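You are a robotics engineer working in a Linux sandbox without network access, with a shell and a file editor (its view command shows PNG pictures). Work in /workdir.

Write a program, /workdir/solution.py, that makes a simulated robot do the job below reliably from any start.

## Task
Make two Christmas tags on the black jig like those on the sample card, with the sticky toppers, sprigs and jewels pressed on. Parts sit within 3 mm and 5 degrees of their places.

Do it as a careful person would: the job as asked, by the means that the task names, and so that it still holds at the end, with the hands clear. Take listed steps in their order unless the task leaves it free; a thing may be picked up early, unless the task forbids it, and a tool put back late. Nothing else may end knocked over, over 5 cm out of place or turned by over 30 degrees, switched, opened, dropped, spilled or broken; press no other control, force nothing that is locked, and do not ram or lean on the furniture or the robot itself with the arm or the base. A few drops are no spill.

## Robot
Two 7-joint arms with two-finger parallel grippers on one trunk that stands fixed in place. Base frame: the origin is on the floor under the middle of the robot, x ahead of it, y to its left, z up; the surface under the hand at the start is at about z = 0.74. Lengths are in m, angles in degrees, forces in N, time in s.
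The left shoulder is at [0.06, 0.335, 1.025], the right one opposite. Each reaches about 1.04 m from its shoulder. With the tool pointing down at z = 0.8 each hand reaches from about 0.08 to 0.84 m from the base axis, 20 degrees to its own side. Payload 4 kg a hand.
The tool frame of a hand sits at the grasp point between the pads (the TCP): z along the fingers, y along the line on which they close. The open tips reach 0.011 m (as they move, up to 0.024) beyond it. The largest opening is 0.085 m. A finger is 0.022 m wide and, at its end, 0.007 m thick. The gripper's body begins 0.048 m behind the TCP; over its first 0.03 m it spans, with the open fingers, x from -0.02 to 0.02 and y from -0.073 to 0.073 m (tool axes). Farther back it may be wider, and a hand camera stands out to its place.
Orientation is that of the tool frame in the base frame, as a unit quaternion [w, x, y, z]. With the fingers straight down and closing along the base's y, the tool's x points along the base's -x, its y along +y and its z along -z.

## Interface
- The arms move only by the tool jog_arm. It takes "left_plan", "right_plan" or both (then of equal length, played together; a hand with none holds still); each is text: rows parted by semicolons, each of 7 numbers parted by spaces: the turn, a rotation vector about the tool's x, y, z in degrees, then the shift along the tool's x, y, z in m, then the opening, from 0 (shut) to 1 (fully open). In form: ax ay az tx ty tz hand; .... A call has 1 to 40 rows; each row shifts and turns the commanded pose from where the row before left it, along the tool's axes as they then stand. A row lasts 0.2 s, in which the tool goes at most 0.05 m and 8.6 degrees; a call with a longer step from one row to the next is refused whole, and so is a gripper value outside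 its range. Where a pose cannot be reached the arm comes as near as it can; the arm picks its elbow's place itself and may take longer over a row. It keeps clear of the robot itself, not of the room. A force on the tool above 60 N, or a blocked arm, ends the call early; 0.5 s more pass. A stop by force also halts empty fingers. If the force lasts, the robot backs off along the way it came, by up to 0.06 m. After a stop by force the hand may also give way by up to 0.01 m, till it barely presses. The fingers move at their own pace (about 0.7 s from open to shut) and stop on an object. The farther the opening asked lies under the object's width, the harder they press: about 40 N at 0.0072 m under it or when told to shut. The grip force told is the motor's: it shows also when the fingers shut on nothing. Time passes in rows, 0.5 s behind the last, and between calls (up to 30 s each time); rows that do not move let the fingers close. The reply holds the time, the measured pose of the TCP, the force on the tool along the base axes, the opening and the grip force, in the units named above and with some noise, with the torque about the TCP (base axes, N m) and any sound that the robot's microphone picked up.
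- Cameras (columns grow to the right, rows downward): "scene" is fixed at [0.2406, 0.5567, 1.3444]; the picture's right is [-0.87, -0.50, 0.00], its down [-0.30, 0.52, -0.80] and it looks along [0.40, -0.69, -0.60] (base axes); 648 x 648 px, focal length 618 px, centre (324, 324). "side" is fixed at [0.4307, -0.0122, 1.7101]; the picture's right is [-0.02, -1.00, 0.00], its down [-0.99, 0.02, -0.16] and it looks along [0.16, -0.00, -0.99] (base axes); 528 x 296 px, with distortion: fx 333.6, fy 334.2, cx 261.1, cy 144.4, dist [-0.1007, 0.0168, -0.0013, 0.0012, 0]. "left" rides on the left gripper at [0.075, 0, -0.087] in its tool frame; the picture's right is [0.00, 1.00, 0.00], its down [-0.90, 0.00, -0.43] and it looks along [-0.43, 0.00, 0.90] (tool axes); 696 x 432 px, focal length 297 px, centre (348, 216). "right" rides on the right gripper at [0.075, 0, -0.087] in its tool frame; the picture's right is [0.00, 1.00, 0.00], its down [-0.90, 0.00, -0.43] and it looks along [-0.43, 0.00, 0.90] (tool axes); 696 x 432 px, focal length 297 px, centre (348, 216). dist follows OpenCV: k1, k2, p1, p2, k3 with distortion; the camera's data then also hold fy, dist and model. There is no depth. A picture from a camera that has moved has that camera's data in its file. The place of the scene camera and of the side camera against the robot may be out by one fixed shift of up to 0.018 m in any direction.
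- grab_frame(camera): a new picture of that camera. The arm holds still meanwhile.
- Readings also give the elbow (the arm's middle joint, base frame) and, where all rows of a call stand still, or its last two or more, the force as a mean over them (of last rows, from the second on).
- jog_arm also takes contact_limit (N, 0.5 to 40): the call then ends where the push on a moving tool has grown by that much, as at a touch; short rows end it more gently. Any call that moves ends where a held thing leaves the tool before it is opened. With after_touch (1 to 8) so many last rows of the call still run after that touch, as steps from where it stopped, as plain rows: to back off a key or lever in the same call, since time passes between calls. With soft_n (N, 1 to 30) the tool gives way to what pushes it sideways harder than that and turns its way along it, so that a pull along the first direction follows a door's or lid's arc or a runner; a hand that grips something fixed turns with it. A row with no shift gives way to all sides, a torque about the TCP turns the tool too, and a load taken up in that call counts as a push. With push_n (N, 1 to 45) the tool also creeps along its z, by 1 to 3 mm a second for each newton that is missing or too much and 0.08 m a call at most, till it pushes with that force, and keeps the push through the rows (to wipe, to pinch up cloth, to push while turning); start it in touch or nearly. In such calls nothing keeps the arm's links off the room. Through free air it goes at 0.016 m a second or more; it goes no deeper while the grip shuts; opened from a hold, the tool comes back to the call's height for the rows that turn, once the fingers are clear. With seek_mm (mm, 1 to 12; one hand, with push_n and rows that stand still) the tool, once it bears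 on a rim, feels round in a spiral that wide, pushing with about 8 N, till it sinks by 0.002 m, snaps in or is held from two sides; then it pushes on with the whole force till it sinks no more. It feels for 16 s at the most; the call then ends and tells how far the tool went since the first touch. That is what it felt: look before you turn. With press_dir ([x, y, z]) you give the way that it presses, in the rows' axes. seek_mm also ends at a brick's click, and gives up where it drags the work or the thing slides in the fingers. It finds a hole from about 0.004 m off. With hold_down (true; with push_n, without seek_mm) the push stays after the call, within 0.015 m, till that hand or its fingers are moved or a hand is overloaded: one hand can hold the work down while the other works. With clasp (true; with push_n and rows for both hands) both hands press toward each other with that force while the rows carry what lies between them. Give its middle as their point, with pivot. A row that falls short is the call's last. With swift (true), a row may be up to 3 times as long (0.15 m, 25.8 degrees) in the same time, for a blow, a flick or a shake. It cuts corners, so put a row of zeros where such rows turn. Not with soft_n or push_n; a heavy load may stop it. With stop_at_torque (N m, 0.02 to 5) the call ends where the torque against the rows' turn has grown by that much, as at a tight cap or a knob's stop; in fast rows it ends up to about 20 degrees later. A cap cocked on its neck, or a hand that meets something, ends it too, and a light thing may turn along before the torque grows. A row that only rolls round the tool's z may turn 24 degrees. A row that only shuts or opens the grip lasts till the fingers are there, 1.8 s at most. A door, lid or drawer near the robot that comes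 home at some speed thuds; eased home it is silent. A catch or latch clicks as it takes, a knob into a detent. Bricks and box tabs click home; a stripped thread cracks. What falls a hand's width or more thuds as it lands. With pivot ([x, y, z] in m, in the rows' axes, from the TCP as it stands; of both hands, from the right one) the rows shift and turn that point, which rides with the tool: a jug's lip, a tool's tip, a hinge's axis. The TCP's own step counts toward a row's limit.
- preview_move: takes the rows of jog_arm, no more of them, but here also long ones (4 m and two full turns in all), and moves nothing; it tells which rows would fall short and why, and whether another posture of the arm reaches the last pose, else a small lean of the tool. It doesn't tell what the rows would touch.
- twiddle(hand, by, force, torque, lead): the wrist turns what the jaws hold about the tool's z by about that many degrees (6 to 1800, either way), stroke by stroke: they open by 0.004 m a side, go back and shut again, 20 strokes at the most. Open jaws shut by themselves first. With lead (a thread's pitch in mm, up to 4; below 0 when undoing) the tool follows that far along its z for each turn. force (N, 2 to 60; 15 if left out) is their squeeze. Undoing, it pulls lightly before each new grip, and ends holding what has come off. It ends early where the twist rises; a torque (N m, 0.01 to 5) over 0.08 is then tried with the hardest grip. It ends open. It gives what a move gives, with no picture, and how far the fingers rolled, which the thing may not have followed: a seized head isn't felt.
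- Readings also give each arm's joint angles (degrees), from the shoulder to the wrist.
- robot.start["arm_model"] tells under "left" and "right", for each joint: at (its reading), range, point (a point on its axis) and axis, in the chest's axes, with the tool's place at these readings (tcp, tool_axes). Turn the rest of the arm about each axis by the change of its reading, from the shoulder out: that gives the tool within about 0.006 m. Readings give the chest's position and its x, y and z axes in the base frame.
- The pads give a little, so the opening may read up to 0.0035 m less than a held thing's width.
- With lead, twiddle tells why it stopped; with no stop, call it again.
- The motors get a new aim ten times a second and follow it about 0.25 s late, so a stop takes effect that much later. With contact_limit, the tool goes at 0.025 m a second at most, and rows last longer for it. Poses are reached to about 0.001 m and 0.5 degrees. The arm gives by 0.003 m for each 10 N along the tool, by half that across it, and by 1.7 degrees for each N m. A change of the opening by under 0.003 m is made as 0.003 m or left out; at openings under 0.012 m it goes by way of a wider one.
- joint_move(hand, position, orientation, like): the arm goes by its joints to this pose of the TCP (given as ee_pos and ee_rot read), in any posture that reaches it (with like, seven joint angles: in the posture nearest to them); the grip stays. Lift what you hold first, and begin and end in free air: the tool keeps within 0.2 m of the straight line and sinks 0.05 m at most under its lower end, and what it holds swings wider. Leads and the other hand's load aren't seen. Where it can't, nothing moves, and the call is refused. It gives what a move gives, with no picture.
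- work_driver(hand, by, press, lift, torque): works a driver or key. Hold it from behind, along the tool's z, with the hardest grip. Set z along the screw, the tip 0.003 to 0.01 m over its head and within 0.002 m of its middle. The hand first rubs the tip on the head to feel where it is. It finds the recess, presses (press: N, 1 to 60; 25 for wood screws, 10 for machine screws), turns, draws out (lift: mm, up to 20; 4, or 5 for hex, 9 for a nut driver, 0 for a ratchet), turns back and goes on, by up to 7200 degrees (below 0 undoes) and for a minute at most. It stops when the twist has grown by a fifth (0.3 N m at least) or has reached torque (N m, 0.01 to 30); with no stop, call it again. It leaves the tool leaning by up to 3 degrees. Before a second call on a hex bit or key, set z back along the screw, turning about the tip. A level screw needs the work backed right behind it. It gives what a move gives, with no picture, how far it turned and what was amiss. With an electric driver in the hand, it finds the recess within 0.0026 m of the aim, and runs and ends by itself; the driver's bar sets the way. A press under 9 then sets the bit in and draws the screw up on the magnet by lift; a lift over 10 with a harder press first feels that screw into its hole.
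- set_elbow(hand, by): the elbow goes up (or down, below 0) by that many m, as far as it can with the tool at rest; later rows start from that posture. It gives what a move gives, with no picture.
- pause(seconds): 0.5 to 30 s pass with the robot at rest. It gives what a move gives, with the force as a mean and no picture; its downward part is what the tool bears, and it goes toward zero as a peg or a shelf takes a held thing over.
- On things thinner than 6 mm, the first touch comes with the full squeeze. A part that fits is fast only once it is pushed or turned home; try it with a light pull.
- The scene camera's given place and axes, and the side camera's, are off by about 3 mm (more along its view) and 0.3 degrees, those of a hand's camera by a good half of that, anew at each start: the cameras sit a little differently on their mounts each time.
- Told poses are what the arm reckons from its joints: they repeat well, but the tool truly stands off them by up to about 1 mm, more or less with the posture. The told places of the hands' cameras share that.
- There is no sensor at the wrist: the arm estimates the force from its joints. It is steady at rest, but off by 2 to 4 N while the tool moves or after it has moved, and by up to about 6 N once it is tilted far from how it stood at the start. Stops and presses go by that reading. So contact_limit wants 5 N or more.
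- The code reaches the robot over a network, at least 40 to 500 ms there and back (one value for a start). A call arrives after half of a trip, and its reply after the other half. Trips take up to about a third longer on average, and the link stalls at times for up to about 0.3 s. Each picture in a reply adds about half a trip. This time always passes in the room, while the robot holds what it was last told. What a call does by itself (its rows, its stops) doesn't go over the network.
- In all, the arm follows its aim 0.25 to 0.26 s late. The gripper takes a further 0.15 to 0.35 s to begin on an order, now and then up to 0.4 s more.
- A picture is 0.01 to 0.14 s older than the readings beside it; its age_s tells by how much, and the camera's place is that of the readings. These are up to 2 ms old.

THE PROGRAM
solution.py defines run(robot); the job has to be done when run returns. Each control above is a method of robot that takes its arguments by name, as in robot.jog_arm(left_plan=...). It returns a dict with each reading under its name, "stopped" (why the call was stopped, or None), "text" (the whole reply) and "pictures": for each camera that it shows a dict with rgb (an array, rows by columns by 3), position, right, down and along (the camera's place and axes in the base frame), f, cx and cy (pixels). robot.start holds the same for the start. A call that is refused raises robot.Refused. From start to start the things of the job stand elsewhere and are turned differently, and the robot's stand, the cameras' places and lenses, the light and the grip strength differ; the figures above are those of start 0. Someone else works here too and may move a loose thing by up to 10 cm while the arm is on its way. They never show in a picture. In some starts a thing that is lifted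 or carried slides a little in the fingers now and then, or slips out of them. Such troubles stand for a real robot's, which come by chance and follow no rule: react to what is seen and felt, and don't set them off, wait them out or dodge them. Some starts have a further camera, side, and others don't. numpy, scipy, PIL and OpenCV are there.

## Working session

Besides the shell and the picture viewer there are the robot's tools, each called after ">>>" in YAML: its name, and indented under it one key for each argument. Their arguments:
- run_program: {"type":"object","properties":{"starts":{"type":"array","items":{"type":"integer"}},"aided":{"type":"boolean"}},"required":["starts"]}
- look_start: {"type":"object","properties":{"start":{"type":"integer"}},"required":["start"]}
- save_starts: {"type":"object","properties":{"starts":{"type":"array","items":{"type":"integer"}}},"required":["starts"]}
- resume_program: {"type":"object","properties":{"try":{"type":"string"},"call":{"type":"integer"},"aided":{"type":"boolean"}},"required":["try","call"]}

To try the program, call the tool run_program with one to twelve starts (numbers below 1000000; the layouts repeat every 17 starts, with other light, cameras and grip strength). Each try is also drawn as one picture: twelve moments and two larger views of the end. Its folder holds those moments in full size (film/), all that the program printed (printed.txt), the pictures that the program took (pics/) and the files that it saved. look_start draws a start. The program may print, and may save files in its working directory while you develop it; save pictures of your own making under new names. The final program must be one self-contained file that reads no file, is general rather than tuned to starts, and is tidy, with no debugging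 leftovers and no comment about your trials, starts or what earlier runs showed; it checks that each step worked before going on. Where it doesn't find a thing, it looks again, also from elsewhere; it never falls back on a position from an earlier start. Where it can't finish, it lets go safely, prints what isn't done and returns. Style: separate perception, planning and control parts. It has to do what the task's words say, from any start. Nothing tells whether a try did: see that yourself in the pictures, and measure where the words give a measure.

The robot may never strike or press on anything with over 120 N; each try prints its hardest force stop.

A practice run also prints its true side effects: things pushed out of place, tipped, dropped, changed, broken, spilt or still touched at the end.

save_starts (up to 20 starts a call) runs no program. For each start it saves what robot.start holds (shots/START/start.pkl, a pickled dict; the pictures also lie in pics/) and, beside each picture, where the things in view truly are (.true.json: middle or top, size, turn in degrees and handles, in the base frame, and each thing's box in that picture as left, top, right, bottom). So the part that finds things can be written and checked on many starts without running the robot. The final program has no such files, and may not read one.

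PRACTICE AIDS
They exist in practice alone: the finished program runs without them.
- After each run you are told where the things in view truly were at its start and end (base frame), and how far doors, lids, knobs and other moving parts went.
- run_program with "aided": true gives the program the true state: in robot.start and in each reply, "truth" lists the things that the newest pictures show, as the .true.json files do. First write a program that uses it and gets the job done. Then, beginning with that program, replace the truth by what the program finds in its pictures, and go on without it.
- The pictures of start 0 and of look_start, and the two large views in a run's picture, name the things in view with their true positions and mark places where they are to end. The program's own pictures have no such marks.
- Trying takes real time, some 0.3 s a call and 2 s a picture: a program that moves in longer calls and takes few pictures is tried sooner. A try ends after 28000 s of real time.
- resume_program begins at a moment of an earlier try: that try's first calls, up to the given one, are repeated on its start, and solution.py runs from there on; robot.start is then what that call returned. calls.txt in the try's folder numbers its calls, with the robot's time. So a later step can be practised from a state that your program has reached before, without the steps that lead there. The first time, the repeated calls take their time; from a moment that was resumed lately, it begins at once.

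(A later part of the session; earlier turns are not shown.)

```bash
cd /workdir && for s in 17 18 19 20 21 22 23 26; do echo "== $s"; grep -A5 "^== fir.*PRESS" runs/054_start$s/dev.txt | grep "press F\|followed" | cut -c1-150; done; echo; grep -B4 -A8 "CLING" runs/054_start20/dev.txt | cut -c1-190
```

```text
== 17
   press F [1.  1.5 5. ] calls 1 dz -0.4 (605.1 21.6 786.6 97.2) pitch -0 w 0.0 call 385
fir sprig CLING followed v92 1.00 TRUE 605 21 z762 yaw 7 tilt 3
   press F [-0.3 -0.6  8.6] calls 1 dz -0.3 (604.7 21.6 786.7 96.6) pitch -0 w 0.0 call 391
    followed v94 0.12 TRUE 605 21 z758 yaw 7 tilt 0
   press F [-0.2 -0.6  7.1] calls 1 dz -0.2 (605.2 24.9 786.8 97.4) pitch -0 w 0.0 call 435
    followed v109 0.00 TRUE 605 21 z758 yaw 7 tilt 0
== 18
   press F [ 1.  -1.6  5.6] calls 1 dz -0.6 (655.4 71.3 786.4 68.0) pitch -0 w 0.0 call 356
    followed v93 0.12 TRUE 655 72 z758 yaw 7 tilt 0
== 19
   press F [-2.2 -0.7  5.5] calls 1 dz -0.5 (604.4 -28.5 786.5 97.5) pitch -0 w 0.0 call 377
    followed v97 0.12 TRUE 604 -28 z758 yaw 8 tilt 0
== 20
   press F [0.3 0.1 7.1] calls 1 dz -0.7 (655.2 72.6 786.3 97.5) pitch -0 w 0.0 call 344
    followed v85 0.12 TRUE 655 72 z758 yaw 8 tilt 0
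== 21
   press F [ 0.3 -1.1  5.5] calls 3 dz -0.5 (604.6 -73.8 786.5 97.7) pitch -0 w 0.0 call 356
    followed v85 0.00 TRUE 605 -78 z758 yaw 8 tilt 0
== 22
   press F [1.9 1.  5.4] calls 2 dz -0.5 (556.2 74.8 786.5 68.4) pitch -0 w 0.0 call 336
    followed v85 0.12 TRUE 556 72 z758 yaw 8 tilt 0
== 23
   press F [-1.5  0.9  4.8] calls 1 dz -0.3 (606.8 23.6 786.7 97.7) pitch -0 w 0.0 call 349
    followed v86 0.00 TRUE 607 21 z758 yaw 8 tilt 0
== 26
   press F [ 0.8 -0.8  6.1] calls 2 dz -0.3 (603.9 24.7 786.7 97.9) pitch -0 w 0.0 call 358
fir sprig CLING followed v85 1.00 TRUE 605 22 z762 yaw 8 tilt 3
   press F [ 0.8 -1.1  7.6] calls 1 dz -0.5 (603.6 25.0 786.5 97.7) pitch -0 w 0.0 call 364
    followed v87 0.12 TRUE 605 22 z758 yaw 8 tilt 0
   press F [0.3 1.3 5.8] calls 1 dz -0.1 (605.0 21.3 786.9 97.9) pitch -0 w 0.0 call 409
    followed v102 0.12 TRUE 605 22 z758 yaw 8 tilt 0

      track v102 gold jewel rel (0.0 1.4 0.0 0.0) abs (656.6 -2.4 758.0 -0.7) q 0.84 TRUE 656 -3 z758 yaw 1 tilt 0
== gold jewel on the burgundy tag PRESS 0 (584.1 -11.0 758.0 -0.7) t 721.9 cpu 120 call 399
      track v103 gold jewel rel (-0.6 0.3 0.0 0.0) abs (584.3 -10.7 758.0 -0.1) q 0.81 TRUE 584 -11 z758 yaw 252 tilt 0
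   press F [-0.5  1.   5.4] calls 2 dz -2.5 (583.9 -11.2 784.3 29.9) pitch -0 w 11.6 call 406
gold jewel CLING followed v105 0.88 TRUE 584 -10 z766 yaw 252 tilt 0
   press F [0.4 0.1 8.2] calls 1 dz -0.5 (583.6 -11.0 788.2 29.9) pitch -0 w 0.0 call 414
    followed v107 -0.25 TRUE 584 -11 z758 yaw 255 tilt 0
      track v108 gold jewel rel (-0.0 0.7 0.0 0.0) abs (584.3 -9.9 758.0 -0.1) q 0.73 TRUE 584 -11 z758 yaw 255 tilt 0
gold jewel on the burgundy tag: it clung to the fingers
== gold jewel on the burgundy tag PRESS 0 (596.0 -34.4 758.0 -0.7) t 752.2 cpu 121 call 421
      track v109 gold jewel rel (-0.8 -0.3 0.0 0.0) abs (596.0 -34.3 758.0 -1.0) q 0.78 TRUE 596 -35 z758 yaw 1 tilt 0
   press F [ 0.9 -0.1  5.5] calls 2 dz -1.7 (595.5 -34.4 785.1 29.3) pitch -0 w 11.2 call 431
    followed v111 0.12 TRUE 596 -34 z758 yaw 0 tilt 0
```

```bash
cd /workdir; wc -l src/*; cat build.sh; cat src/a_head.py src/b_perception.py
```

```text
  108 src/a_head.py
  133 src/b_perception.py
  498 src/c_models.py
  215 src/d_planning.py
  261 src/e_control.py
  484 src/f_job.py
 1699 total
#!/bin/bash
cd /workdir; cat src/[a-h]_*.py > main.py
cp main.py solution.py
if [ -n "$1" ]; then cat "$1" >> solution.py; fi
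"""Make two Christmas tags on the jig, like those on the sample card.

The hand cameras find the jig, the sample and the loose parts by matching drawings of them.
The places of the trimmings are read off the sample. The tags go on the jig's pins, then the
sprigs, toppers and jewels are set on them and pressed down, as the leaflet shows.

A pose of a flat thing is [x, y, z of its underside, yaw in radians] in the base frame.
A thing's own x runs toward the tag's hole. Drawings are in mm, all else is in m.
"""
import itertools
from contextlib import suppress
from dataclasses import dataclass

import cv2
import numpy as np
from scipy import ndimage
from scipy.interpolate import CubicSpline
from scipy.spatial import cKDTree
from scipy.spatial.transform import Rotation

MM = 0.001
UP = np.array([0.0, 0.0, 1.0])

# The arms and grippers.
SHOULDER = np.array([0.06, 0.335, 1.025])
WRIST_TO_TCP = 0.3095
WRIST_REACH = 0.721
ELBOW_OUT = [-45, 28, -62, 98, 25, 75, 125]
SQUEEZE = 4.5 * MM
MAX_OPENING = 85 * MM
FINGER_HALF_WIDTH = 11 * MM
FINGER_THICKNESS = 7.5 * MM

# Each hand's heights are shifted so that the table lies at TABLE. The others count from there.
TABLE = 0.74
CARD_TOP = 2 * MM
PAD_TOP = 16 * MM
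PEDESTAL_TOP = 22 * MM

# The jig: two pads, each with a pin for the tag's hole and two guide pins (x, y, radius).
PAD_OFFSET = 43 * MM
PAD_PINS = MM * np.array([(45, 0, 2.3), (-47, 32.2, 2.5), (-47, -32.2, 2.5)])

PLACE_TOLERANCE = 3 * MM
TURN_TOLERANCE = np.radians(5)


class Trouble(Exception):
    """A step did not work."""


# --------------------------------------------------------------------------------------
# Geometry
# --------------------------------------------------------------------------------------

def wrap(angle):
    return (angle + np.pi) % (2 * np.pi) - np.pi


def turn(yaw):
    cos, sin = np.cos(yaw), np.sin(yaw)
    return np.array([[cos, -sin, 0], [sin, cos, 0], [0, 0, 1]])


def compose(frame, local):
    """The pose that lies at local within frame."""
    return np.r_[frame[:3] + turn(frame[3]) @ np.asarray(local[:3], float), wrap(frame[3] + local[3])]


def relative(frame, pose):
    """Where pose lies within frame."""
    return np.r_[turn(-frame[3]) @ (pose[:3] - frame[:3]), wrap(pose[3] - frame[3])]


def inverse(pose):
    return relative(pose, np.zeros(4))


def spread(poses, points):
    """Points (n, 3) of a thing, for each of its poses (k, 4), in the base frame: (k, n, 3)."""
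    poses = np.atleast_2d(poses)[:, None, :]
    cos, sin = np.cos(poses[..., 3]), np.sin(poses[..., 3])
    x, y, z = points.T
    return np.stack([poses[..., 0] + cos * x - sin * y, poses[..., 1] + sin * x + cos * y,
                     poses[..., 2] + z], axis=-1)


def apart(first, second):
    """Horizontal distance between two poses or points."""
    return float(np.hypot(first[0] - second[0], first[1] - second[1]))


def misfit(error):
    """The size of a pose error as a share of what the task allows."""
    return max(np.hypot(error[0], error[1]) / PLACE_TOLERANCE, abs(error[3]) / TURN_TOLERANCE)


def tip_reach(opening):
    """How far the fingertips stand out beyond the TCP."""
    return MM * np.interp(opening / MM, [0, 12, 22, 35, 50, 58, 70, 85],
                          [24.0, 24.2, 23.9, 23.2, 21.0, 19.4, 16.3, 10.7])


def tip_drop(opening, pitch):
    """How far the fingertips' lowest corner lies under the TCP."""
    return tip_reach(opening) * np.cos(pitch) + FINGER_HALF_WIDTH * abs(np.sin(pitch))


# --------------------------------------------------------------------------------------
# Perception: pictures
# --------------------------------------------------------------------------------------

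class View:
    """A picture from a hand camera that can be read at points in space."""

    def __init__(self, picture, tool, opening, mount_error, gains):
        """tool is the TCP's place and axes, mount_error the camera's offset from its told place
        in tool axes, and gains undo its colour cast."""
        self.tool = tool
        self.axes = np.array([picture["right"], picture["down"], picture["along"]], float)
        self.told_origin = np.array(picture["position"], float)
        self.mount_error = mount_error
        self.focal = picture["f"]
        self.centre = np.array([picture["cx"], picture["cy"]]) - 0.5
        rgb = cv2.GaussianBlur((picture["rgb"] * gains).astype(np.float32), (0, 0), 0.6)
        self.image = np.dstack([rgb, self._past_the_gripper(rgb.shape[:2], opening)])

    @property
    def origin(self):
        return self.told_origin + self.tool[1] @ self.mount_error

    def _pixels(self, points):
        local = (points - self.origin) @ self.axes.T
        return local[..., :2] / np.maximum(local[..., 2:], 1e-3) * self.focal + self.centre

    def _past_the_gripper(self, shape, opening):
        """1 where the picture shows the room, 0 where it shows the gripper."""
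        gap, tip = opening / 2 - 0.5 * MM, tip_reach(opening)
        blocks = [((-0.02, 0.02), (-0.04, 0.04), (-0.07, -0.055))]
        for side in (-1, 1):
            blocks += [((-0.0115, 0.0115), (side * gap, side * (gap + 0.009)), (tip - 0.04, tip)),
                       ((-0.009, 0.009), (side * gap, side * (gap + 0.015)), (tip - 0.04, tip - 0.006)),
                       ((-0.015, 0.016), (side * (gap + 0.001), side * (gap + 0.018)), (-0.06, tip - 0.036)),
                       ((-0.02, 0.021), (side * (gap + 0.002), side * (gap + 0.036)), (-0.06, tip - 0.049))]
        mask = np.ones(shape, np.float32)
        for block in blocks:
            corners = np.array(list(itertools.product(*block))) @ self.tool[1].T + self.tool[0]
            cv2.fillConvexPoly(mask, cv2.convexHull(self._pixels(corners).round().astype(np.int32)), 0)
        return mask

    def read(self, points):
        """Colours at an array of points (rows, columns, 3), and which of them are in sight."""
        pixels = self._pixels(points).astype(np.float32)
        values = cv2.remap(self.image, pixels[..., 0], pixels[..., 1], cv2.INTER_LINEAR)
        return values[..., :3], values[..., 3] > 0.99

    def from_above(self, middle, radius, z, step):
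        """The level z round middle as a map: its points, colours and which are in sight."""
        ticks = np.arange(-radius, radius, step)
        x, y = np.meshgrid(middle[0] + ticks, middle[1] + ticks, indexing="ij")
        points = np.dstack([x, y, np.full_like(x, z)])
        return (points, *self.read(points))


def chroma(rgb):
    """Colour without brightness."""
    return (rgb + 4) / (rgb + 4).sum(axis=-1, keepdims=True)


def contrast(first, second):
    """How much two colours differ: 0 for not at all, toward 1 for a strong edge."""
    step = np.linalg.norm(first - second, axis=-1) / ((first + second).mean(axis=-1) / 2 + 40)
    return step / (step + 0.25)


def colour_contrast(first, second):
    """Like contrast, but a change of hue counts for much more than one of brightness."""
    hue = np.linalg.norm(chroma(first) - chroma(second), axis=-1) / 0.04
    brightness = np.log((first.sum(axis=-1) + 30) / (second.sum(axis=-1) + 30)) / 0.35
    step = np.hypot(hue, brightness)
    return step / (step + 1.5)


def weighted_mean(values, weights):
    return (values * weights).sum(axis=1) / np.maximum(weights.sum(axis=1), 1e-6)


class Drawing:
    """A small top view of a thing, in mm about its middle."""
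    STEP = 0.125

    def __init__(self, half_size):
        self.half = int(half_size / self.STEP)
        self.rgb = np.zeros((2 * self.half + 1, 2 * self.half + 1, 3), np.uint8)

    @property
    def mask(self):
        return self.rgb.any(axis=2)

    def _cells(self, points):
        return (np.array(points, float)[:, ::-1] / self.STEP + self.half).round().astype(np.int32)

    def polygon(self, colour, corners):
        cv2.fillPoly(self.rgb, [self._cells(corners)], colour)

    def box(self, colour, x, y, half_x, half_y):
        self.polygon(colour, [(x + a * half_x, y + b * half_y) for a, b in ((1, 1), (1, -1), (-1, -1), (-1, 1))])

    def stroke(self, colour, width, points):
        """A smooth line through points; a single point gives a dot."""
        points = np.array(points, float)
        if len(points) > 2:
            along = np.r_[0, np.cumsum(np.linalg.norm(np.diff(points, axis=0), axis=1) ** 0.5)]
            points = CubicSpline(along, points, bc_type="natural")(np.linspace(0, along[-1], 200))
        cells = self._cells(np.vstack([points, points[-1:]]))
        cv2.polylines(self.rgb, [cells], False, colour, int(width / self.STEP))

    def backing(self, colour, border, rounding=2.0):
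        """Lay a sheet under what is drawn, cut out with this border."""
        grown = ndimage.distance_transform_edt(~self.mask) * self.STEP < border + rounding
        sheet = ndimage.distance_transform_edt(ndimage.binary_fill_holes(grown)) * self.STEP > rounding
        self.rgb[sheet & ~self.mask] = colour

    def outline(self):
        """Points along the outer edge, in m."""
        contours, _ = cv2.findContours(self.mask.astype(np.uint8), cv2.RETR_EXTERNAL, cv2.CHAIN_APPROX_NONE)
        return (max(contours, key=len)[::4, 0, ::-1] - self.half) * self.STEP * MM

    def render(self, step, yaw=0.0):
        """Colours and mask on a grid of this step (m), for the thing turned by yaw."""
        shrink = self.STEP * MM / step
        size = 2 * int(self.half * shrink / 2) * 2 + 1
        layers = np.dstack([self.rgb, self.mask]).astype(np.float32)
        layers = cv2.resize(layers, (2 * size, 2 * size), interpolation=cv2.INTER_AREA)
        scale = shrink * len(self.rgb) / (2 * size)
        matrix = cv2.getRotationMatrix2D((size - 0.5, size - 0.5), np.degrees(yaw), scale)
        matrix[:, 2] += (size - 1) / 2 - (size - 0.5)
        layers = cv2.warpAffine(layers, matrix, (size, size))
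        return layers[..., :3] / np.maximum(layers[..., 3:], 1e-3), layers[..., 3] > 0.8
```

```bash
cd /workdir; cat src/c_models.py
```

```text
# --------------------------------------------------------------------------------------
# Perception: how things look, and where they lie
# --------------------------------------------------------------------------------------

# Qualities of a match from which on it is trusted, or worth a closer look.
SURE, LIKELY = 0.55, 0.38


class Shape:
    """A flat thing. Subclasses say how well poses of it fit a picture."""
    symmetry = 1
    map_step = 0.7 * MM

    def __init__(self, name, drawing, height):
        self.name, self.drawing, self.height = name, drawing, height
        self.in_hand = self  # how it looks between the fingers
        self.outline = drawing.outline()
        self.radius = np.linalg.norm(self.outline, axis=1).max()
        self.is_large = self.radius > 40 * MM  # enough for its size in a picture to tell its height
        inside = (np.argwhere(drawing.mask[::16, ::16]) * 16 - drawing.half) * drawing.STEP * MM
        self.cover = np.pad(np.vstack([self.outline, inside]), ((0, 0), (0, 1)))

    def score(self, view, poses, blur):
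        """For each pose a measure to maximise; blur (m) widens its peak."""
        raise NotImplementedError

    def quality(self, view, pose):
        """From 0 to 1: how surely the thing is seen at this pose."""
        raise NotImplementedError

    def features(self, rgb):
        return rgb

    def template(self, yaw):
        return self.drawing.render(self.map_step, yaw)

    def likeness(self, rgb, seen, yaws):
        """For each cell of a map, how like the thing it looks, and at which yaw."""
        image = self.features(rgb).astype(np.float32)
        image[~seen] = image[seen].mean(axis=0)
        maps = []
        for yaw in yaws:
            colours, mask = self.template(yaw)
            padded = cv2.copyMakeBorder(image, *[len(mask) // 2] * 4, cv2.BORDER_REPLICATE)
            match = cv2.matchTemplate(padded, self.features(colours).astype(np.float32),
                                      cv2.TM_CCOEFF_NORMED, mask=mask.astype(np.uint8))
            maps.append(np.where(np.abs(match) <= 1, match, 0))
        return np.max(maps, axis=0), np.asarray(yaws)[np.argmax(maps, axis=0)]


class Printed(Shape):
    """A thing known by the picture on its face."""

    def __init__(self, name, drawing, height, face):
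        super().__init__(name, drawing, height)
        step = np.sqrt(drawing.mask.sum() / 1400) * drawing.STEP * MM
        colours, mask = drawing.render(step)
        cells = np.argwhere(mask) - len(mask) // 2
        self.points = np.c_[cells * step, np.full(len(cells), face)]
        self.colours = colours[mask]

    def score(self, view, poses, blur=0):
        rgb, seen = view.read(spread(poses, self.points))
        weights = seen[..., None].astype(np.float32)
        found, wanted = ((c - weighted_mean(c, weights)[:, None]) * weights for c in (rgb, self.colours[None]))
        norm = np.sqrt((found ** 2).sum(axis=(1, 2)) * (wanted ** 2).sum(axis=(1, 2)))
        return (found * wanted).sum(axis=(1, 2)) / (norm + 1) * np.minimum(seen.mean(axis=1) / 0.45, 1)

    def quality(self, view, pose):
        rgb, seen = view.read(spread(pose, self.points))
        if not seen.any():
            return 0.0
        off_colour = np.linalg.norm(chroma(rgb[seen].mean(axis=0)) - chroma(self.colours[seen[0]].mean(axis=0)))
        return float(self.score(view, pose)[0] - 6 * max(off_colour - 0.08, 0))


class Edged(Shape):
    """A thing known by its edges: rows of x, y, z, the outward normal's x and y, and the
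    depth of a wall under the edge that looks like the top."""
    least_seen = 0.3

    def __init__(self, name, drawing, height, edges):
        super().__init__(name, drawing, height)
        self.edges = edges
        self.normals = np.pad(edges[:, 3:5], ((0, 0), (0, 1)))

    def edge(self, inner, outer):
        return contrast(inner, outer)

    def _strength(self, view, poses, width, shift=0.0):
        """Contrast across each edge, moved outward by shift, and whether it is in sight."""
        points = spread(poses, self.edges[:, :3])
        normals = spread(poses, self.edges[:, :3] + self.normals) - points
        faces_camera = ((view.origin - points) * normals).sum(axis=-1) > 0
        points[..., 2] -= faces_camera * self.edges[:, 5]
        return self._across(view, points + shift * normals, width * normals)

    def _across(self, view, points, steps):
        inner, inner_seen = view.read(points - steps)
        outer, outer_seen = view.read(points + steps)
        return self.edge(inner, outer), inner_seen & outer_seen

    def score(self, view, poses, blur):
        width = max(blur, np.linalg.norm(view.origin - np.atleast_2d(poses)[0, :3]) / view.focal)
        strength, seen = self._strength(view, poses, width)
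        return weighted_mean(strength, seen) * np.minimum(seen.mean(axis=1) / self.least_seen, 1)

    def quality(self, view, pose):
        """The share of the edges that are stronger than what lies just beside them."""
        width = 1.2 * np.linalg.norm(view.origin - pose[:3]) / view.focal
        strength, seen = self._strength(view, pose, width)
        beside = np.maximum(*(self._strength(view, pose, width, side * 3 * width)[0] for side in (-1, 1)))
        sharp = (strength > beside) & (strength > 0.2)
        return float(weighted_mean(sharp, seen)[0] * min(seen.mean() / self.least_seen, 1))


class Tag(Edged):
    map_step = 1.5 * MM

    def features(self, rgb):
        return chroma(rgb)

    def edge(self, inner, outer):
        return colour_contrast(inner, outer)

    def template(self, yaw):
        """The tag within a neutral border."""
        colours, mask = super().template(yaw)
        colours[~mask] = 100
        return colours, ndimage.binary_dilation(mask, iterations=4)

    def quality(self, view, pose):
        colours, mask = self.drawing.render(4 * MM)
        cells = np.argwhere(mask) - len(mask) // 2
        rgb, seen = view.read(spread(pose, np.c_[cells * 4 * MM, np.full(len(cells), self.height)]))
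        alike = np.linalg.norm(chroma(rgb) - chroma(colours[mask]), axis=-1) < 0.17
        return super().quality(view, pose) * min(weighted_mean(alike, seen)[0] / 0.5, 1)


class Jewel(Edged):
    """A round faceted stone, known by its colour and by the rim of its crown."""
    symmetry = 10
    least_seen = 0.45
    map_step = 0.6 * MM
    RADIUS, WALL, HEIGHT = 6.0 * MM, 3.3 * MM, 6.5 * MM
    profile = np.array([(RADIUS, 0), (RADIUS, WALL), (4.6 * MM, 5.3 * MM), (2.85 * MM, HEIGHT)])
    facet_damping = 0.5

    def __init__(self, name, colour, colour_range):
        drawing = Drawing(8)
        drawing.stroke(colour, 2 * self.RADIUS / MM, [(0, 0)])
        super().__init__(name, drawing, self.HEIGHT, circle_edges((0, 0), self.RADIUS, self.WALL, 64))
        self.tint, self.colour_range = chroma(np.array(colour, float)), colour_range
        self.crown = np.vstack([circle_edges((0, 0), r * MM, 5 * MM, 8 * r)[:, :3] for r in (1, 2, 3, 4)])

    def _has_colour(self, rgb):
        """From 0 to 1."""
        return 1 / (1 + (np.linalg.norm(chroma(rgb) - self.tint, axis=-1) / self.colour_range) ** 4)

    def _colour_share(self, view, pose):
        rgb, seen = view.read(spread(pose, self.crown))
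        return weighted_mean(self._has_colour(rgb), seen)[0]

    def _rim(self, view, poses):
        """Points along the outline that the stone has from this camera."""
        places = np.atleast_2d(poses)[:, None, :3]
        ray = places[0, 0] - view.origin
        spans = self.profile[:, 0] - np.outer(self.normals @ ray / ray[2], self.profile[:, 1])
        radius, z = self.profile[np.argmax(spans, axis=1)].T
        return places + radius[:, None] * self.normals + z[:, None] * UP

    def edge(self, inner, outer):
        """Facets differ in brightness alone, so edges within the stone's colour count for little."""
        within = self.facet_damping * self._has_colour(outer)
        return colour_contrast(inner, outer) * self._has_colour(inner) * (1 - within)

    def _strength(self, view, poses, width, shift=0.0):
        return self._across(view, self._rim(view, poses) + shift * self.normals, width * self.normals)

    def likeness(self, rgb, seen, yaws):
        """How well the stone's colour fills a disc, and how it stands out on its weaker sides."""
        def shifted(offset):
            return cv2.warpAffine(rgb, np.c_[np.eye(2), -offset[::-1] / self.map_step], seen.shape[::-1])

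        ring = np.sort([self.edge(shifted(normal * (self.RADIUS - 2.4 * MM)), shifted(normal * (self.RADIUS + 2.4 * MM)))
                        for normal in self.edges[::4, 3:5]], axis=0)
        disc = self.drawing.render(self.map_step)[1].astype(np.float32)
        coloured = cv2.filter2D(self._has_colour(rgb) * seen, -1, disc / disc.sum())
        return 4 * ring[:10].mean(axis=0) * np.minimum(coloured / 0.6, 1), np.full(seen.shape, yaws[len(yaws) // 2])

    def quality(self, view, pose):
        return super().quality(view, pose) * min(self._colour_share(view, pose) / 0.5, 1)


class Mirror(Jewel):
    """A colourless stone. Its wall looks like the ground, and glare on its top can outshine its rim."""
    profile = Jewel.profile[1:]
    facet_damping = 0.7

    def quality(self, view, pose):
        """High where it stands out all round by more than the ground varies, and is no darker."""
        (inner, inner_seen), (outer, outer_seen), (beyond, _) = (
            view.read(self._rim(view, pose) + shift * MM * self.normals) for shift in (-2.5, 1, 3))
        step = colour_contrast(inner, outer) * self._has_colour(inner)
        stands_out = (step > np.maximum(colour_contrast(outer, beyond), 0.3)) & inner_seen & outer_seen
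        brightness = min(inner.mean() / (0.9 * outer.mean() + 1), 1)
        return float((stands_out.mean() * brightness * min(self._colour_share(view, pose) / 0.85, 1)) ** 2)


class HeldMirror(Mirror):
    """A colourless stone between the black fingers: it is dark but for its flat top."""
    least_seen = 0.8

    def edge(self, inner, outer):
        return contrast(inner, outer) * (outer.sum(axis=-1) > inner.sum(axis=-1))

    def _strength(self, view, poses, width, shift=0.0):
        """Contrast across the far side of its outline and the near side of its top."""
        places, normals = np.atleast_2d(poses)[:, None, :3], self.normals
        ray = places[0, 0] - view.origin
        far = normals @ ray / np.hypot(ray[0], ray[1]) > 0.6
        rim, rim_seen = super()._strength(view, poses, width, shift)
        top_edge = places + (self.profile[-1, 0] + shift) * normals + self.HEIGHT * UP
        top, top_seen = self._across(view, top_edge, -width * normals)
        return np.where(far, rim, top), np.where(far, rim_seen, top_seen)

    def quality(self, view, pose):
        return Edged.quality(self, view, pose)


def circle_edges(middle, radius, z, count):
    angles = np.arange(count) * 2 * np.pi / count
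    normals = np.c_[np.cos(angles), np.sin(angles)]
    return np.c_[middle + radius * normals, np.full(count, z), normals, np.zeros(count)]


def polygon_edges(corners, z, wall):
    """Edge samples along a polygon (mm, anticlockwise), leaving out its rounded corners."""
    corners, rows = np.array(corners, float) * MM, []
    for start, end in zip(corners, np.roll(corners, -1, axis=0)):
        length = np.linalg.norm(end - start)
        along = (end - start) / length
        rows += [[*(start + s * along), z, along[1], -along[0], wall]
                 for s in np.linspace(2.5 * MM, length - 2.5 * MM, int(length / MM))]
    return np.array(rows)


def rectangle(y, half_x, half_y):
    return [(half_x, y - half_y), (half_x, y + half_y), (-half_x, y + half_y), (-half_x, y - half_y)]


TAG_CORNERS = [(53, -14), (53, 14), (37.5, 29), (-53, 29), (-53, -29), (37.5, -29)]
PAD_COLOUR = (122, 126, 128)
BURGUNDY = [(110, 28, 42)]
RAINBOW = [(175, 115, 162), (152, 110, 147), (122, 102, 127), (104, 117, 126), (105, 139, 129), (122, 153, 109),
           (163, 163, 95), (179, 146, 92), (182, 133, 107), (180, 117, 119), (195, 125, 134)]
JOY_SCRIPT = [
    [(13.9, 12.6), (4.1, 12.1), (-10.0, 11.1), (-19.8, 13.6), (-23.0, 18.6), (-19.5, 21.6), (-13.6, 18.4),
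     (-8.9, 12.6), (-1.6, 4.4)],
    [(-2.1, 3.7), (-1.4, 5.0), (13.5, 6.0), (14.8, 2.1), (6.7, 0.0), (-0.1, 0.5), (-2.3, 2.5)],
    [(1.6, -1.3), (4.9, -4.8)],
    [(19.6, -3.8), (16.2, -4.5), (7.7, -4.4), (4.4, -8.0), (7.8, -11.3)],
    [(23.2, -9.8), (17.2, -9.9), (3.4, -11.7), (-9.5, -9.7), (-12.8, -4.6), (-8.5, -1.9), (-1.4, -7.4),
     (1.3, -10.9), (13.2, -20.8), (20.4, -20.3), (22.2, -17.7)]]


def draw_tag(drawing, bands, x=0, y=0):
    """A tag whose colour runs through the bands from its foot to its hole."""
    blank = Drawing(drawing.half * drawing.STEP)
    blank.polygon((1, 1, 1), np.add(TAG_CORNERS, (x, y)))
    rows, columns = np.nonzero(blank.mask)
    along = (rows - drawing.half) * drawing.STEP - x
    for channel, values in enumerate(np.transpose(bands)):
        drawing.rgb[rows, columns, channel] = np.interp(along, np.linspace(-50, 50, len(bands)), values)


def make_tag(name, bands):
    drawing = Drawing(70)
    draw_tag(drawing, bands)
    hole = circle_edges((PAD_PINS[0, 0], 0), 2.85 * MM, 2 * MM, 16)
    return Tag(name, drawing, 2 * MM, np.vstack([polygon_edges(TAG_CORNERS, 2 * MM, 2 * MM), hole]))


def make_topper(name, script, sheet, scale):
    drawing = Drawing(36)
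    drawing.stroke(script, 3.4 * scale, [(17.7 * scale, 12.8 * scale)])
    for line in JOY_SCRIPT:
        drawing.stroke(script, 2.3 * scale, np.multiply(line, scale))
    drawing.backing(sheet, 1.6)
    return Printed(name, drawing, 5.4 * MM, 5.4 * MM)


def make_berry_sprig():
    drawing, green, red = Drawing(22), (40, 100, 60), (170, 25, 32)
    drawing.stroke(green, 1.2, [(0, 15.6), (0, -11.5)])
    for side in (-1, 1):
        drawing.stroke(green, 4.0, [(1.4 * side, 8.7), (4.2 * side, 4.6)])
        drawing.stroke(green, 3.9, [(1.3 * side, 1.6), (3.9 * side, -2.7)])
        drawing.stroke(red, 4.9, [(3.2 * side, -8.9)])
    drawing.stroke(red, 4.9, [(0, -13.9)])
    drawing.backing((200, 198, 188), 1.5)
    return Printed("berry sprig", drawing, 5.0 * MM, 4.6 * MM)


def make_fir_sprig():
    drawing, white = Drawing(22), (200, 198, 188)
    drawing.stroke(white, 1.25, [(0, 14.8), (0, -14.2)])
    for k, side in itertools.product(range(8), (-1, 1)):
        drawing.stroke(white, 1.25, [(0, 11.5 - 3.49 * k), ((6.2 - 0.6 * k) * side, 6.9 - 3.1 * k)])
    drawing.backing((25, 68, 40), 1.1)
    return Printed("fir sprig", drawing, 5.0 * MM, 5.0 * MM)


def make_jig():
    drawing, plate, pads = Drawing(125), rectangle(0, 66, 89), [rectangle(y, 50, 25) for y in (-43, 43)]
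    drawing.polygon((110, 120, 122), rectangle(0, 74, 97))
    drawing.polygon((48, 50, 54), plate)
    for pad in pads:
        drawing.polygon(PAD_COLOUR, pad)
    edges = [polygon_edges(plate, 8.2 * MM, 8.2 * MM)[::2]] + [polygon_edges(pad, PAD_TOP, 0) for pad in pads]
    jig = Edged("jig", drawing, PAD_TOP, np.vstack(edges))
    jig.map_step = 2 * MM
    return jig


def make_sample_card():
    drawing, card = Drawing(115), rectangle(0, 62, 80)
    drawing.polygon((110, 120, 122), rectangle(0, 70, 88))
    drawing.polygon((200, 198, 186), card)
    draw_tag(drawing, RAINBOW, 6, 43)
    draw_tag(drawing, BURGUNDY, 6, -43)
    shape = Edged("sample card", drawing, CARD_TOP, polygon_edges(card, CARD_TOP, 0))
    shape.map_step = 2 * MM
    return shape


JIG = make_jig()
SAMPLE_CARD = make_sample_card()
RAINBOW_TAG = make_tag("rainbow tag", RAINBOW)
BURGUNDY_TAG = make_tag("burgundy tag", BURGUNDY)
WHITE_TOPPER = make_topper("white topper", (220, 216, 205), (148, 142, 154), 1.0)
GOLD_TOPPER = make_topper("gold topper", (185, 155, 90), (110, 62, 72), 0.985)
BERRY_SPRIG = make_berry_sprig()
FIR_SPRIG = make_fir_sprig()
SILVER_JEWEL = Mirror("silver jewel", (150, 150, 150), 0.04)
SILVER_JEWEL.in_hand = HeldMirror("silver jewel", (150, 150, 150), 0.04)
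GOLD_JEWEL = Jewel("gold jewel", (180, 130, 24), 0.11)


def refine(shape, views, pose, start=0.8 * MM, free_height=False):
    """Climb from pose to the best fit of the shape in all the views."""
    ray = pose[:3] - np.mean([view.origin for view in views], axis=0)
    moves = [[1, 0, 0, 0], [0, 1, 0, 0]]
    if shape.symmetry == 1:
        moves.append([0, 0, 0, 1 / shape.radius])
    if free_height:
        moves.append([*(2 * ray / ray[2]), 0])
    moves = np.array(list(itertools.product((0, -1, 1), repeat=len(moves)))) @ np.array(moves)
    step = start
    while step > 0.04 * MM:
        for _ in range(8):
            poses = pose + step * moves
            best = np.argmax(sum(shape.score(view, poses, step) for view in views))
            pose = poses[best]
            if best == 0:
                break
        step /= 2
    return pose


def scores(shape, view, poses, blur):
    return np.concatenate([shape.score(view, poses[i:i + 200], blur) for i in range(0, len(poses), 200)])


def turns(shape, swing, step):
    """Yaws within swing either way that move the shape's edge by about step."""
    count = int(swing * shape.radius / step) if shape.symmetry == 1 else 0
    return swing * np.arange(-count, count + 1) / max(count, 1)


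def track(shape, view, guess, reach=6 * MM, swing=np.radians(12)):
    """The best pose of the shape near a guess, and its quality."""
    step = 1.5 * MM if shape.is_large else 1 * MM
    shifts = step * np.arange(-int(reach / step), int(reach / step) + 1)
    poses = guess + np.array(list(itertools.product(shifts, shifts, [0], turns(shape, swing, 1.5 * step))))
    pose = refine(shape, [view], poses[np.argmax(scores(shape, view, poses, step))], step / 2)
    return pose, shape.quality(view, pose)


def track_held(shape, view, gripped, hand_yaw, floor):
    """The pose of a held shape that was gripped at a pose, and its quality. It lies midway
    between the pads, but may have turned or slid along them, or down as far as floor."""
    drops = [0, 2, 4, 6] if shape.is_large else [0]
    slides = np.array(list(itertools.product(range(-6, 7), (-0.8, 0, 0.8), drops, turns(shape, np.radians(12), 1.5 * MM))))
    poses = gripped + np.c_[slides[:, :3] * [MM, MM, -MM] @ turn(hand_yaw).T, slides[:, 3]]
    best = np.argmax(scores(shape, view, poses, 1 * MM) * (1 - 0.025 * np.abs(slides[:, 0])))
    pose = refine(shape, [view], poses[best], 0.5 * MM, free_height=shape.is_large)
    quality, drop = shape.quality(view, pose), gripped[2] - pose[2]
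    if not shape.is_large:
        across = turn(hand_yaw)[:, 1]
        off_middle = (pose - gripped)[:3] @ across
        pose[:3] -= across * (off_middle - np.clip(off_middle, -0.5 * MM, 0.5 * MM))
        # A small thing that slid down looks as if it had come toward the camera.
        drift = (along_sight(view, shape, pose, pose[2] - 1 * MM) - pose)[:2]
        drop = (gripped - pose)[:2] @ drift / (drift @ drift) * MM
    z = gripped[2] if abs(drop) < 1.5 * MM or (drop < 0 and not shape.is_large) else max(gripped[2] - drop, floor)
    return along_sight(view, shape, pose, z), quality


def search(shape, view, middle, radius, yaw_range=np.radians(24), count=3):
    """Poses of the shape at the height of middle and within radius of it, with their
    qualities, best first."""
    points, rgb, seen = view.from_above(middle, radius + shape.radius, middle[2] + 0.7 * shape.height, shape.map_step)
    if seen.mean() < 0.01:
        return []
    steps = int(np.ceil(yaw_range / np.radians(8)))
    likeness, yaws = shape.likeness(rgb, seen, middle[3] + yaw_range * np.arange(-steps, steps + 1) / max(steps, 1))
    likeness[~seen | (np.linalg.norm(points[..., :2] - middle[:2], axis=-1) > radius)] = 0
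    peaks = np.argwhere((likeness == ndimage.maximum_filter(likeness, int(1.5 * shape.radius / shape.map_step)))
                        & (likeness > 0.25))
    found = []
    for cell in sorted(map(tuple, peaks), key=lambda cell: -likeness[cell])[:count]:
        pose = refine(shape, [view], np.r_[points[cell][:2], middle[2], yaws[cell]], 2 * shape.map_step)
        found.append((pose, shape.quality(view, pose)))
    return sorted(found, key=lambda item: -item[1])


def along_sight(view, shape, pose, z):
    """The pose at height z in which the shape would be seen where it is seen at pose."""
    ray = pose[:3] + 0.7 * shape.height * UP - view.origin
    return pose + np.r_[ray * (z - pose[2]) / ray[2], 0]


def triangulate(shape, sightings):
    """The pose, height included, of a shape seen as (view, pose) from two or more places."""
    lift = 0.7 * shape.height * UP
    rays = [pose[:3] + lift - view.origin for view, pose in sightings]
    flatten = [np.eye(3) - np.outer(ray, ray) / (ray @ ray) for ray in rays]
    meeting = np.linalg.solve(sum(flatten), sum(m @ view.origin for m, (view, _) in zip(flatten, sightings)))
    start = np.r_[meeting - lift, sightings[-1][1][3]]
    return refine(shape, [view for view, _ in sightings], start, 0.4 * MM, free_height=True)


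def agreed_poses(shape, views, middle, radius, count, allowed=lambda pose: True):
    """The count allowed poses near middle that the views bear out best, or none."""
    poses = []
    for view in views:
        for pose, _ in search(shape, view, middle, radius, count=count + shape.symmetry):
            if allowed(pose) and all(apart(pose, other) > shape.radius / 2 for other in poses):
                poses.append(refine(shape, views, pose))
    ratings = [sorted(shape.quality(view, pose) for view in views)[-2] for pose in poses]
    best = [poses[k] for k in np.argsort(ratings)[::-1][:count] if ratings[k] > LIKELY]
    return best if len(best) == count else []


def share_followed(shape, pose, before, after):
    """How much of the hand's shift between two views a thing at pose has gone along with: 0 to 1."""
    step, shares = 0.5 * MM, np.linspace(-0.25, 1.25, 13)
    mask = ndimage.binary_dilation(np.pad(shape.drawing.render(step)[1], 4), iterations=4)
    cells = np.argwhere(mask) - len(mask) // 2
    points = spread(pose, np.c_[cells * step, np.full(len(cells), 0.7 * shape.height)])
    old, old_seen = before.read(points)
    new, new_seen = after.read(points + shares[:, None, None] * (after.origin - before.origin))
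    seen = old_seen & new_seen.all(axis=0)
    return shares[np.argmin(weighted_mean(colour_contrast(old, new), seen))]


def footprints(things):
    """Points (n, 2) that cover things given as (shape, pose)."""
    return np.vstack([np.empty((0, 2))] + [spread(pose, shape.cover)[0, :, :2] for shape, pose in things])


def read_trimmings(tag, shapes, views, guess):
    """The pose of a finished tag and the poses of its trimmings, in the order of shapes; or None."""
    poses = agreed_poses(tag, views, guess, 0.02, 1)
    if not poses:
        return None
    base, found = poses[0], []

    def is_bare(pose):
        return (np.all(np.abs(relative(base, pose)[:2]) < tag.outline.max(axis=0) - 4 * MM)
                and np.all(np.linalg.norm(footprints(found) - pose[:2], axis=1) > 4 * MM))

    for shape in dict.fromkeys(shapes):
        poses = agreed_poses(shape, views, base + [0, 0, tag.height, 0], 0.05, shapes.count(shape), is_bare)
        if not poses:
            return None
        found += [(shape, pose) for pose in poses]
    return base, [pose for _, pose in found]


def colour_gains(view, jig):
    """Gains that give the jig's pads their own colour in this camera."""
    spots = MM * np.array(list(itertools.product(range(-35, 36, 5), (-55, -43, -31, 31, 43, 55), [PAD_TOP / MM])))
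    rgb, seen = view.read(spread(jig, spots))
    return chroma(np.array(PAD_COLOUR, float)) / chroma(np.median(rgb[seen], axis=0))
```

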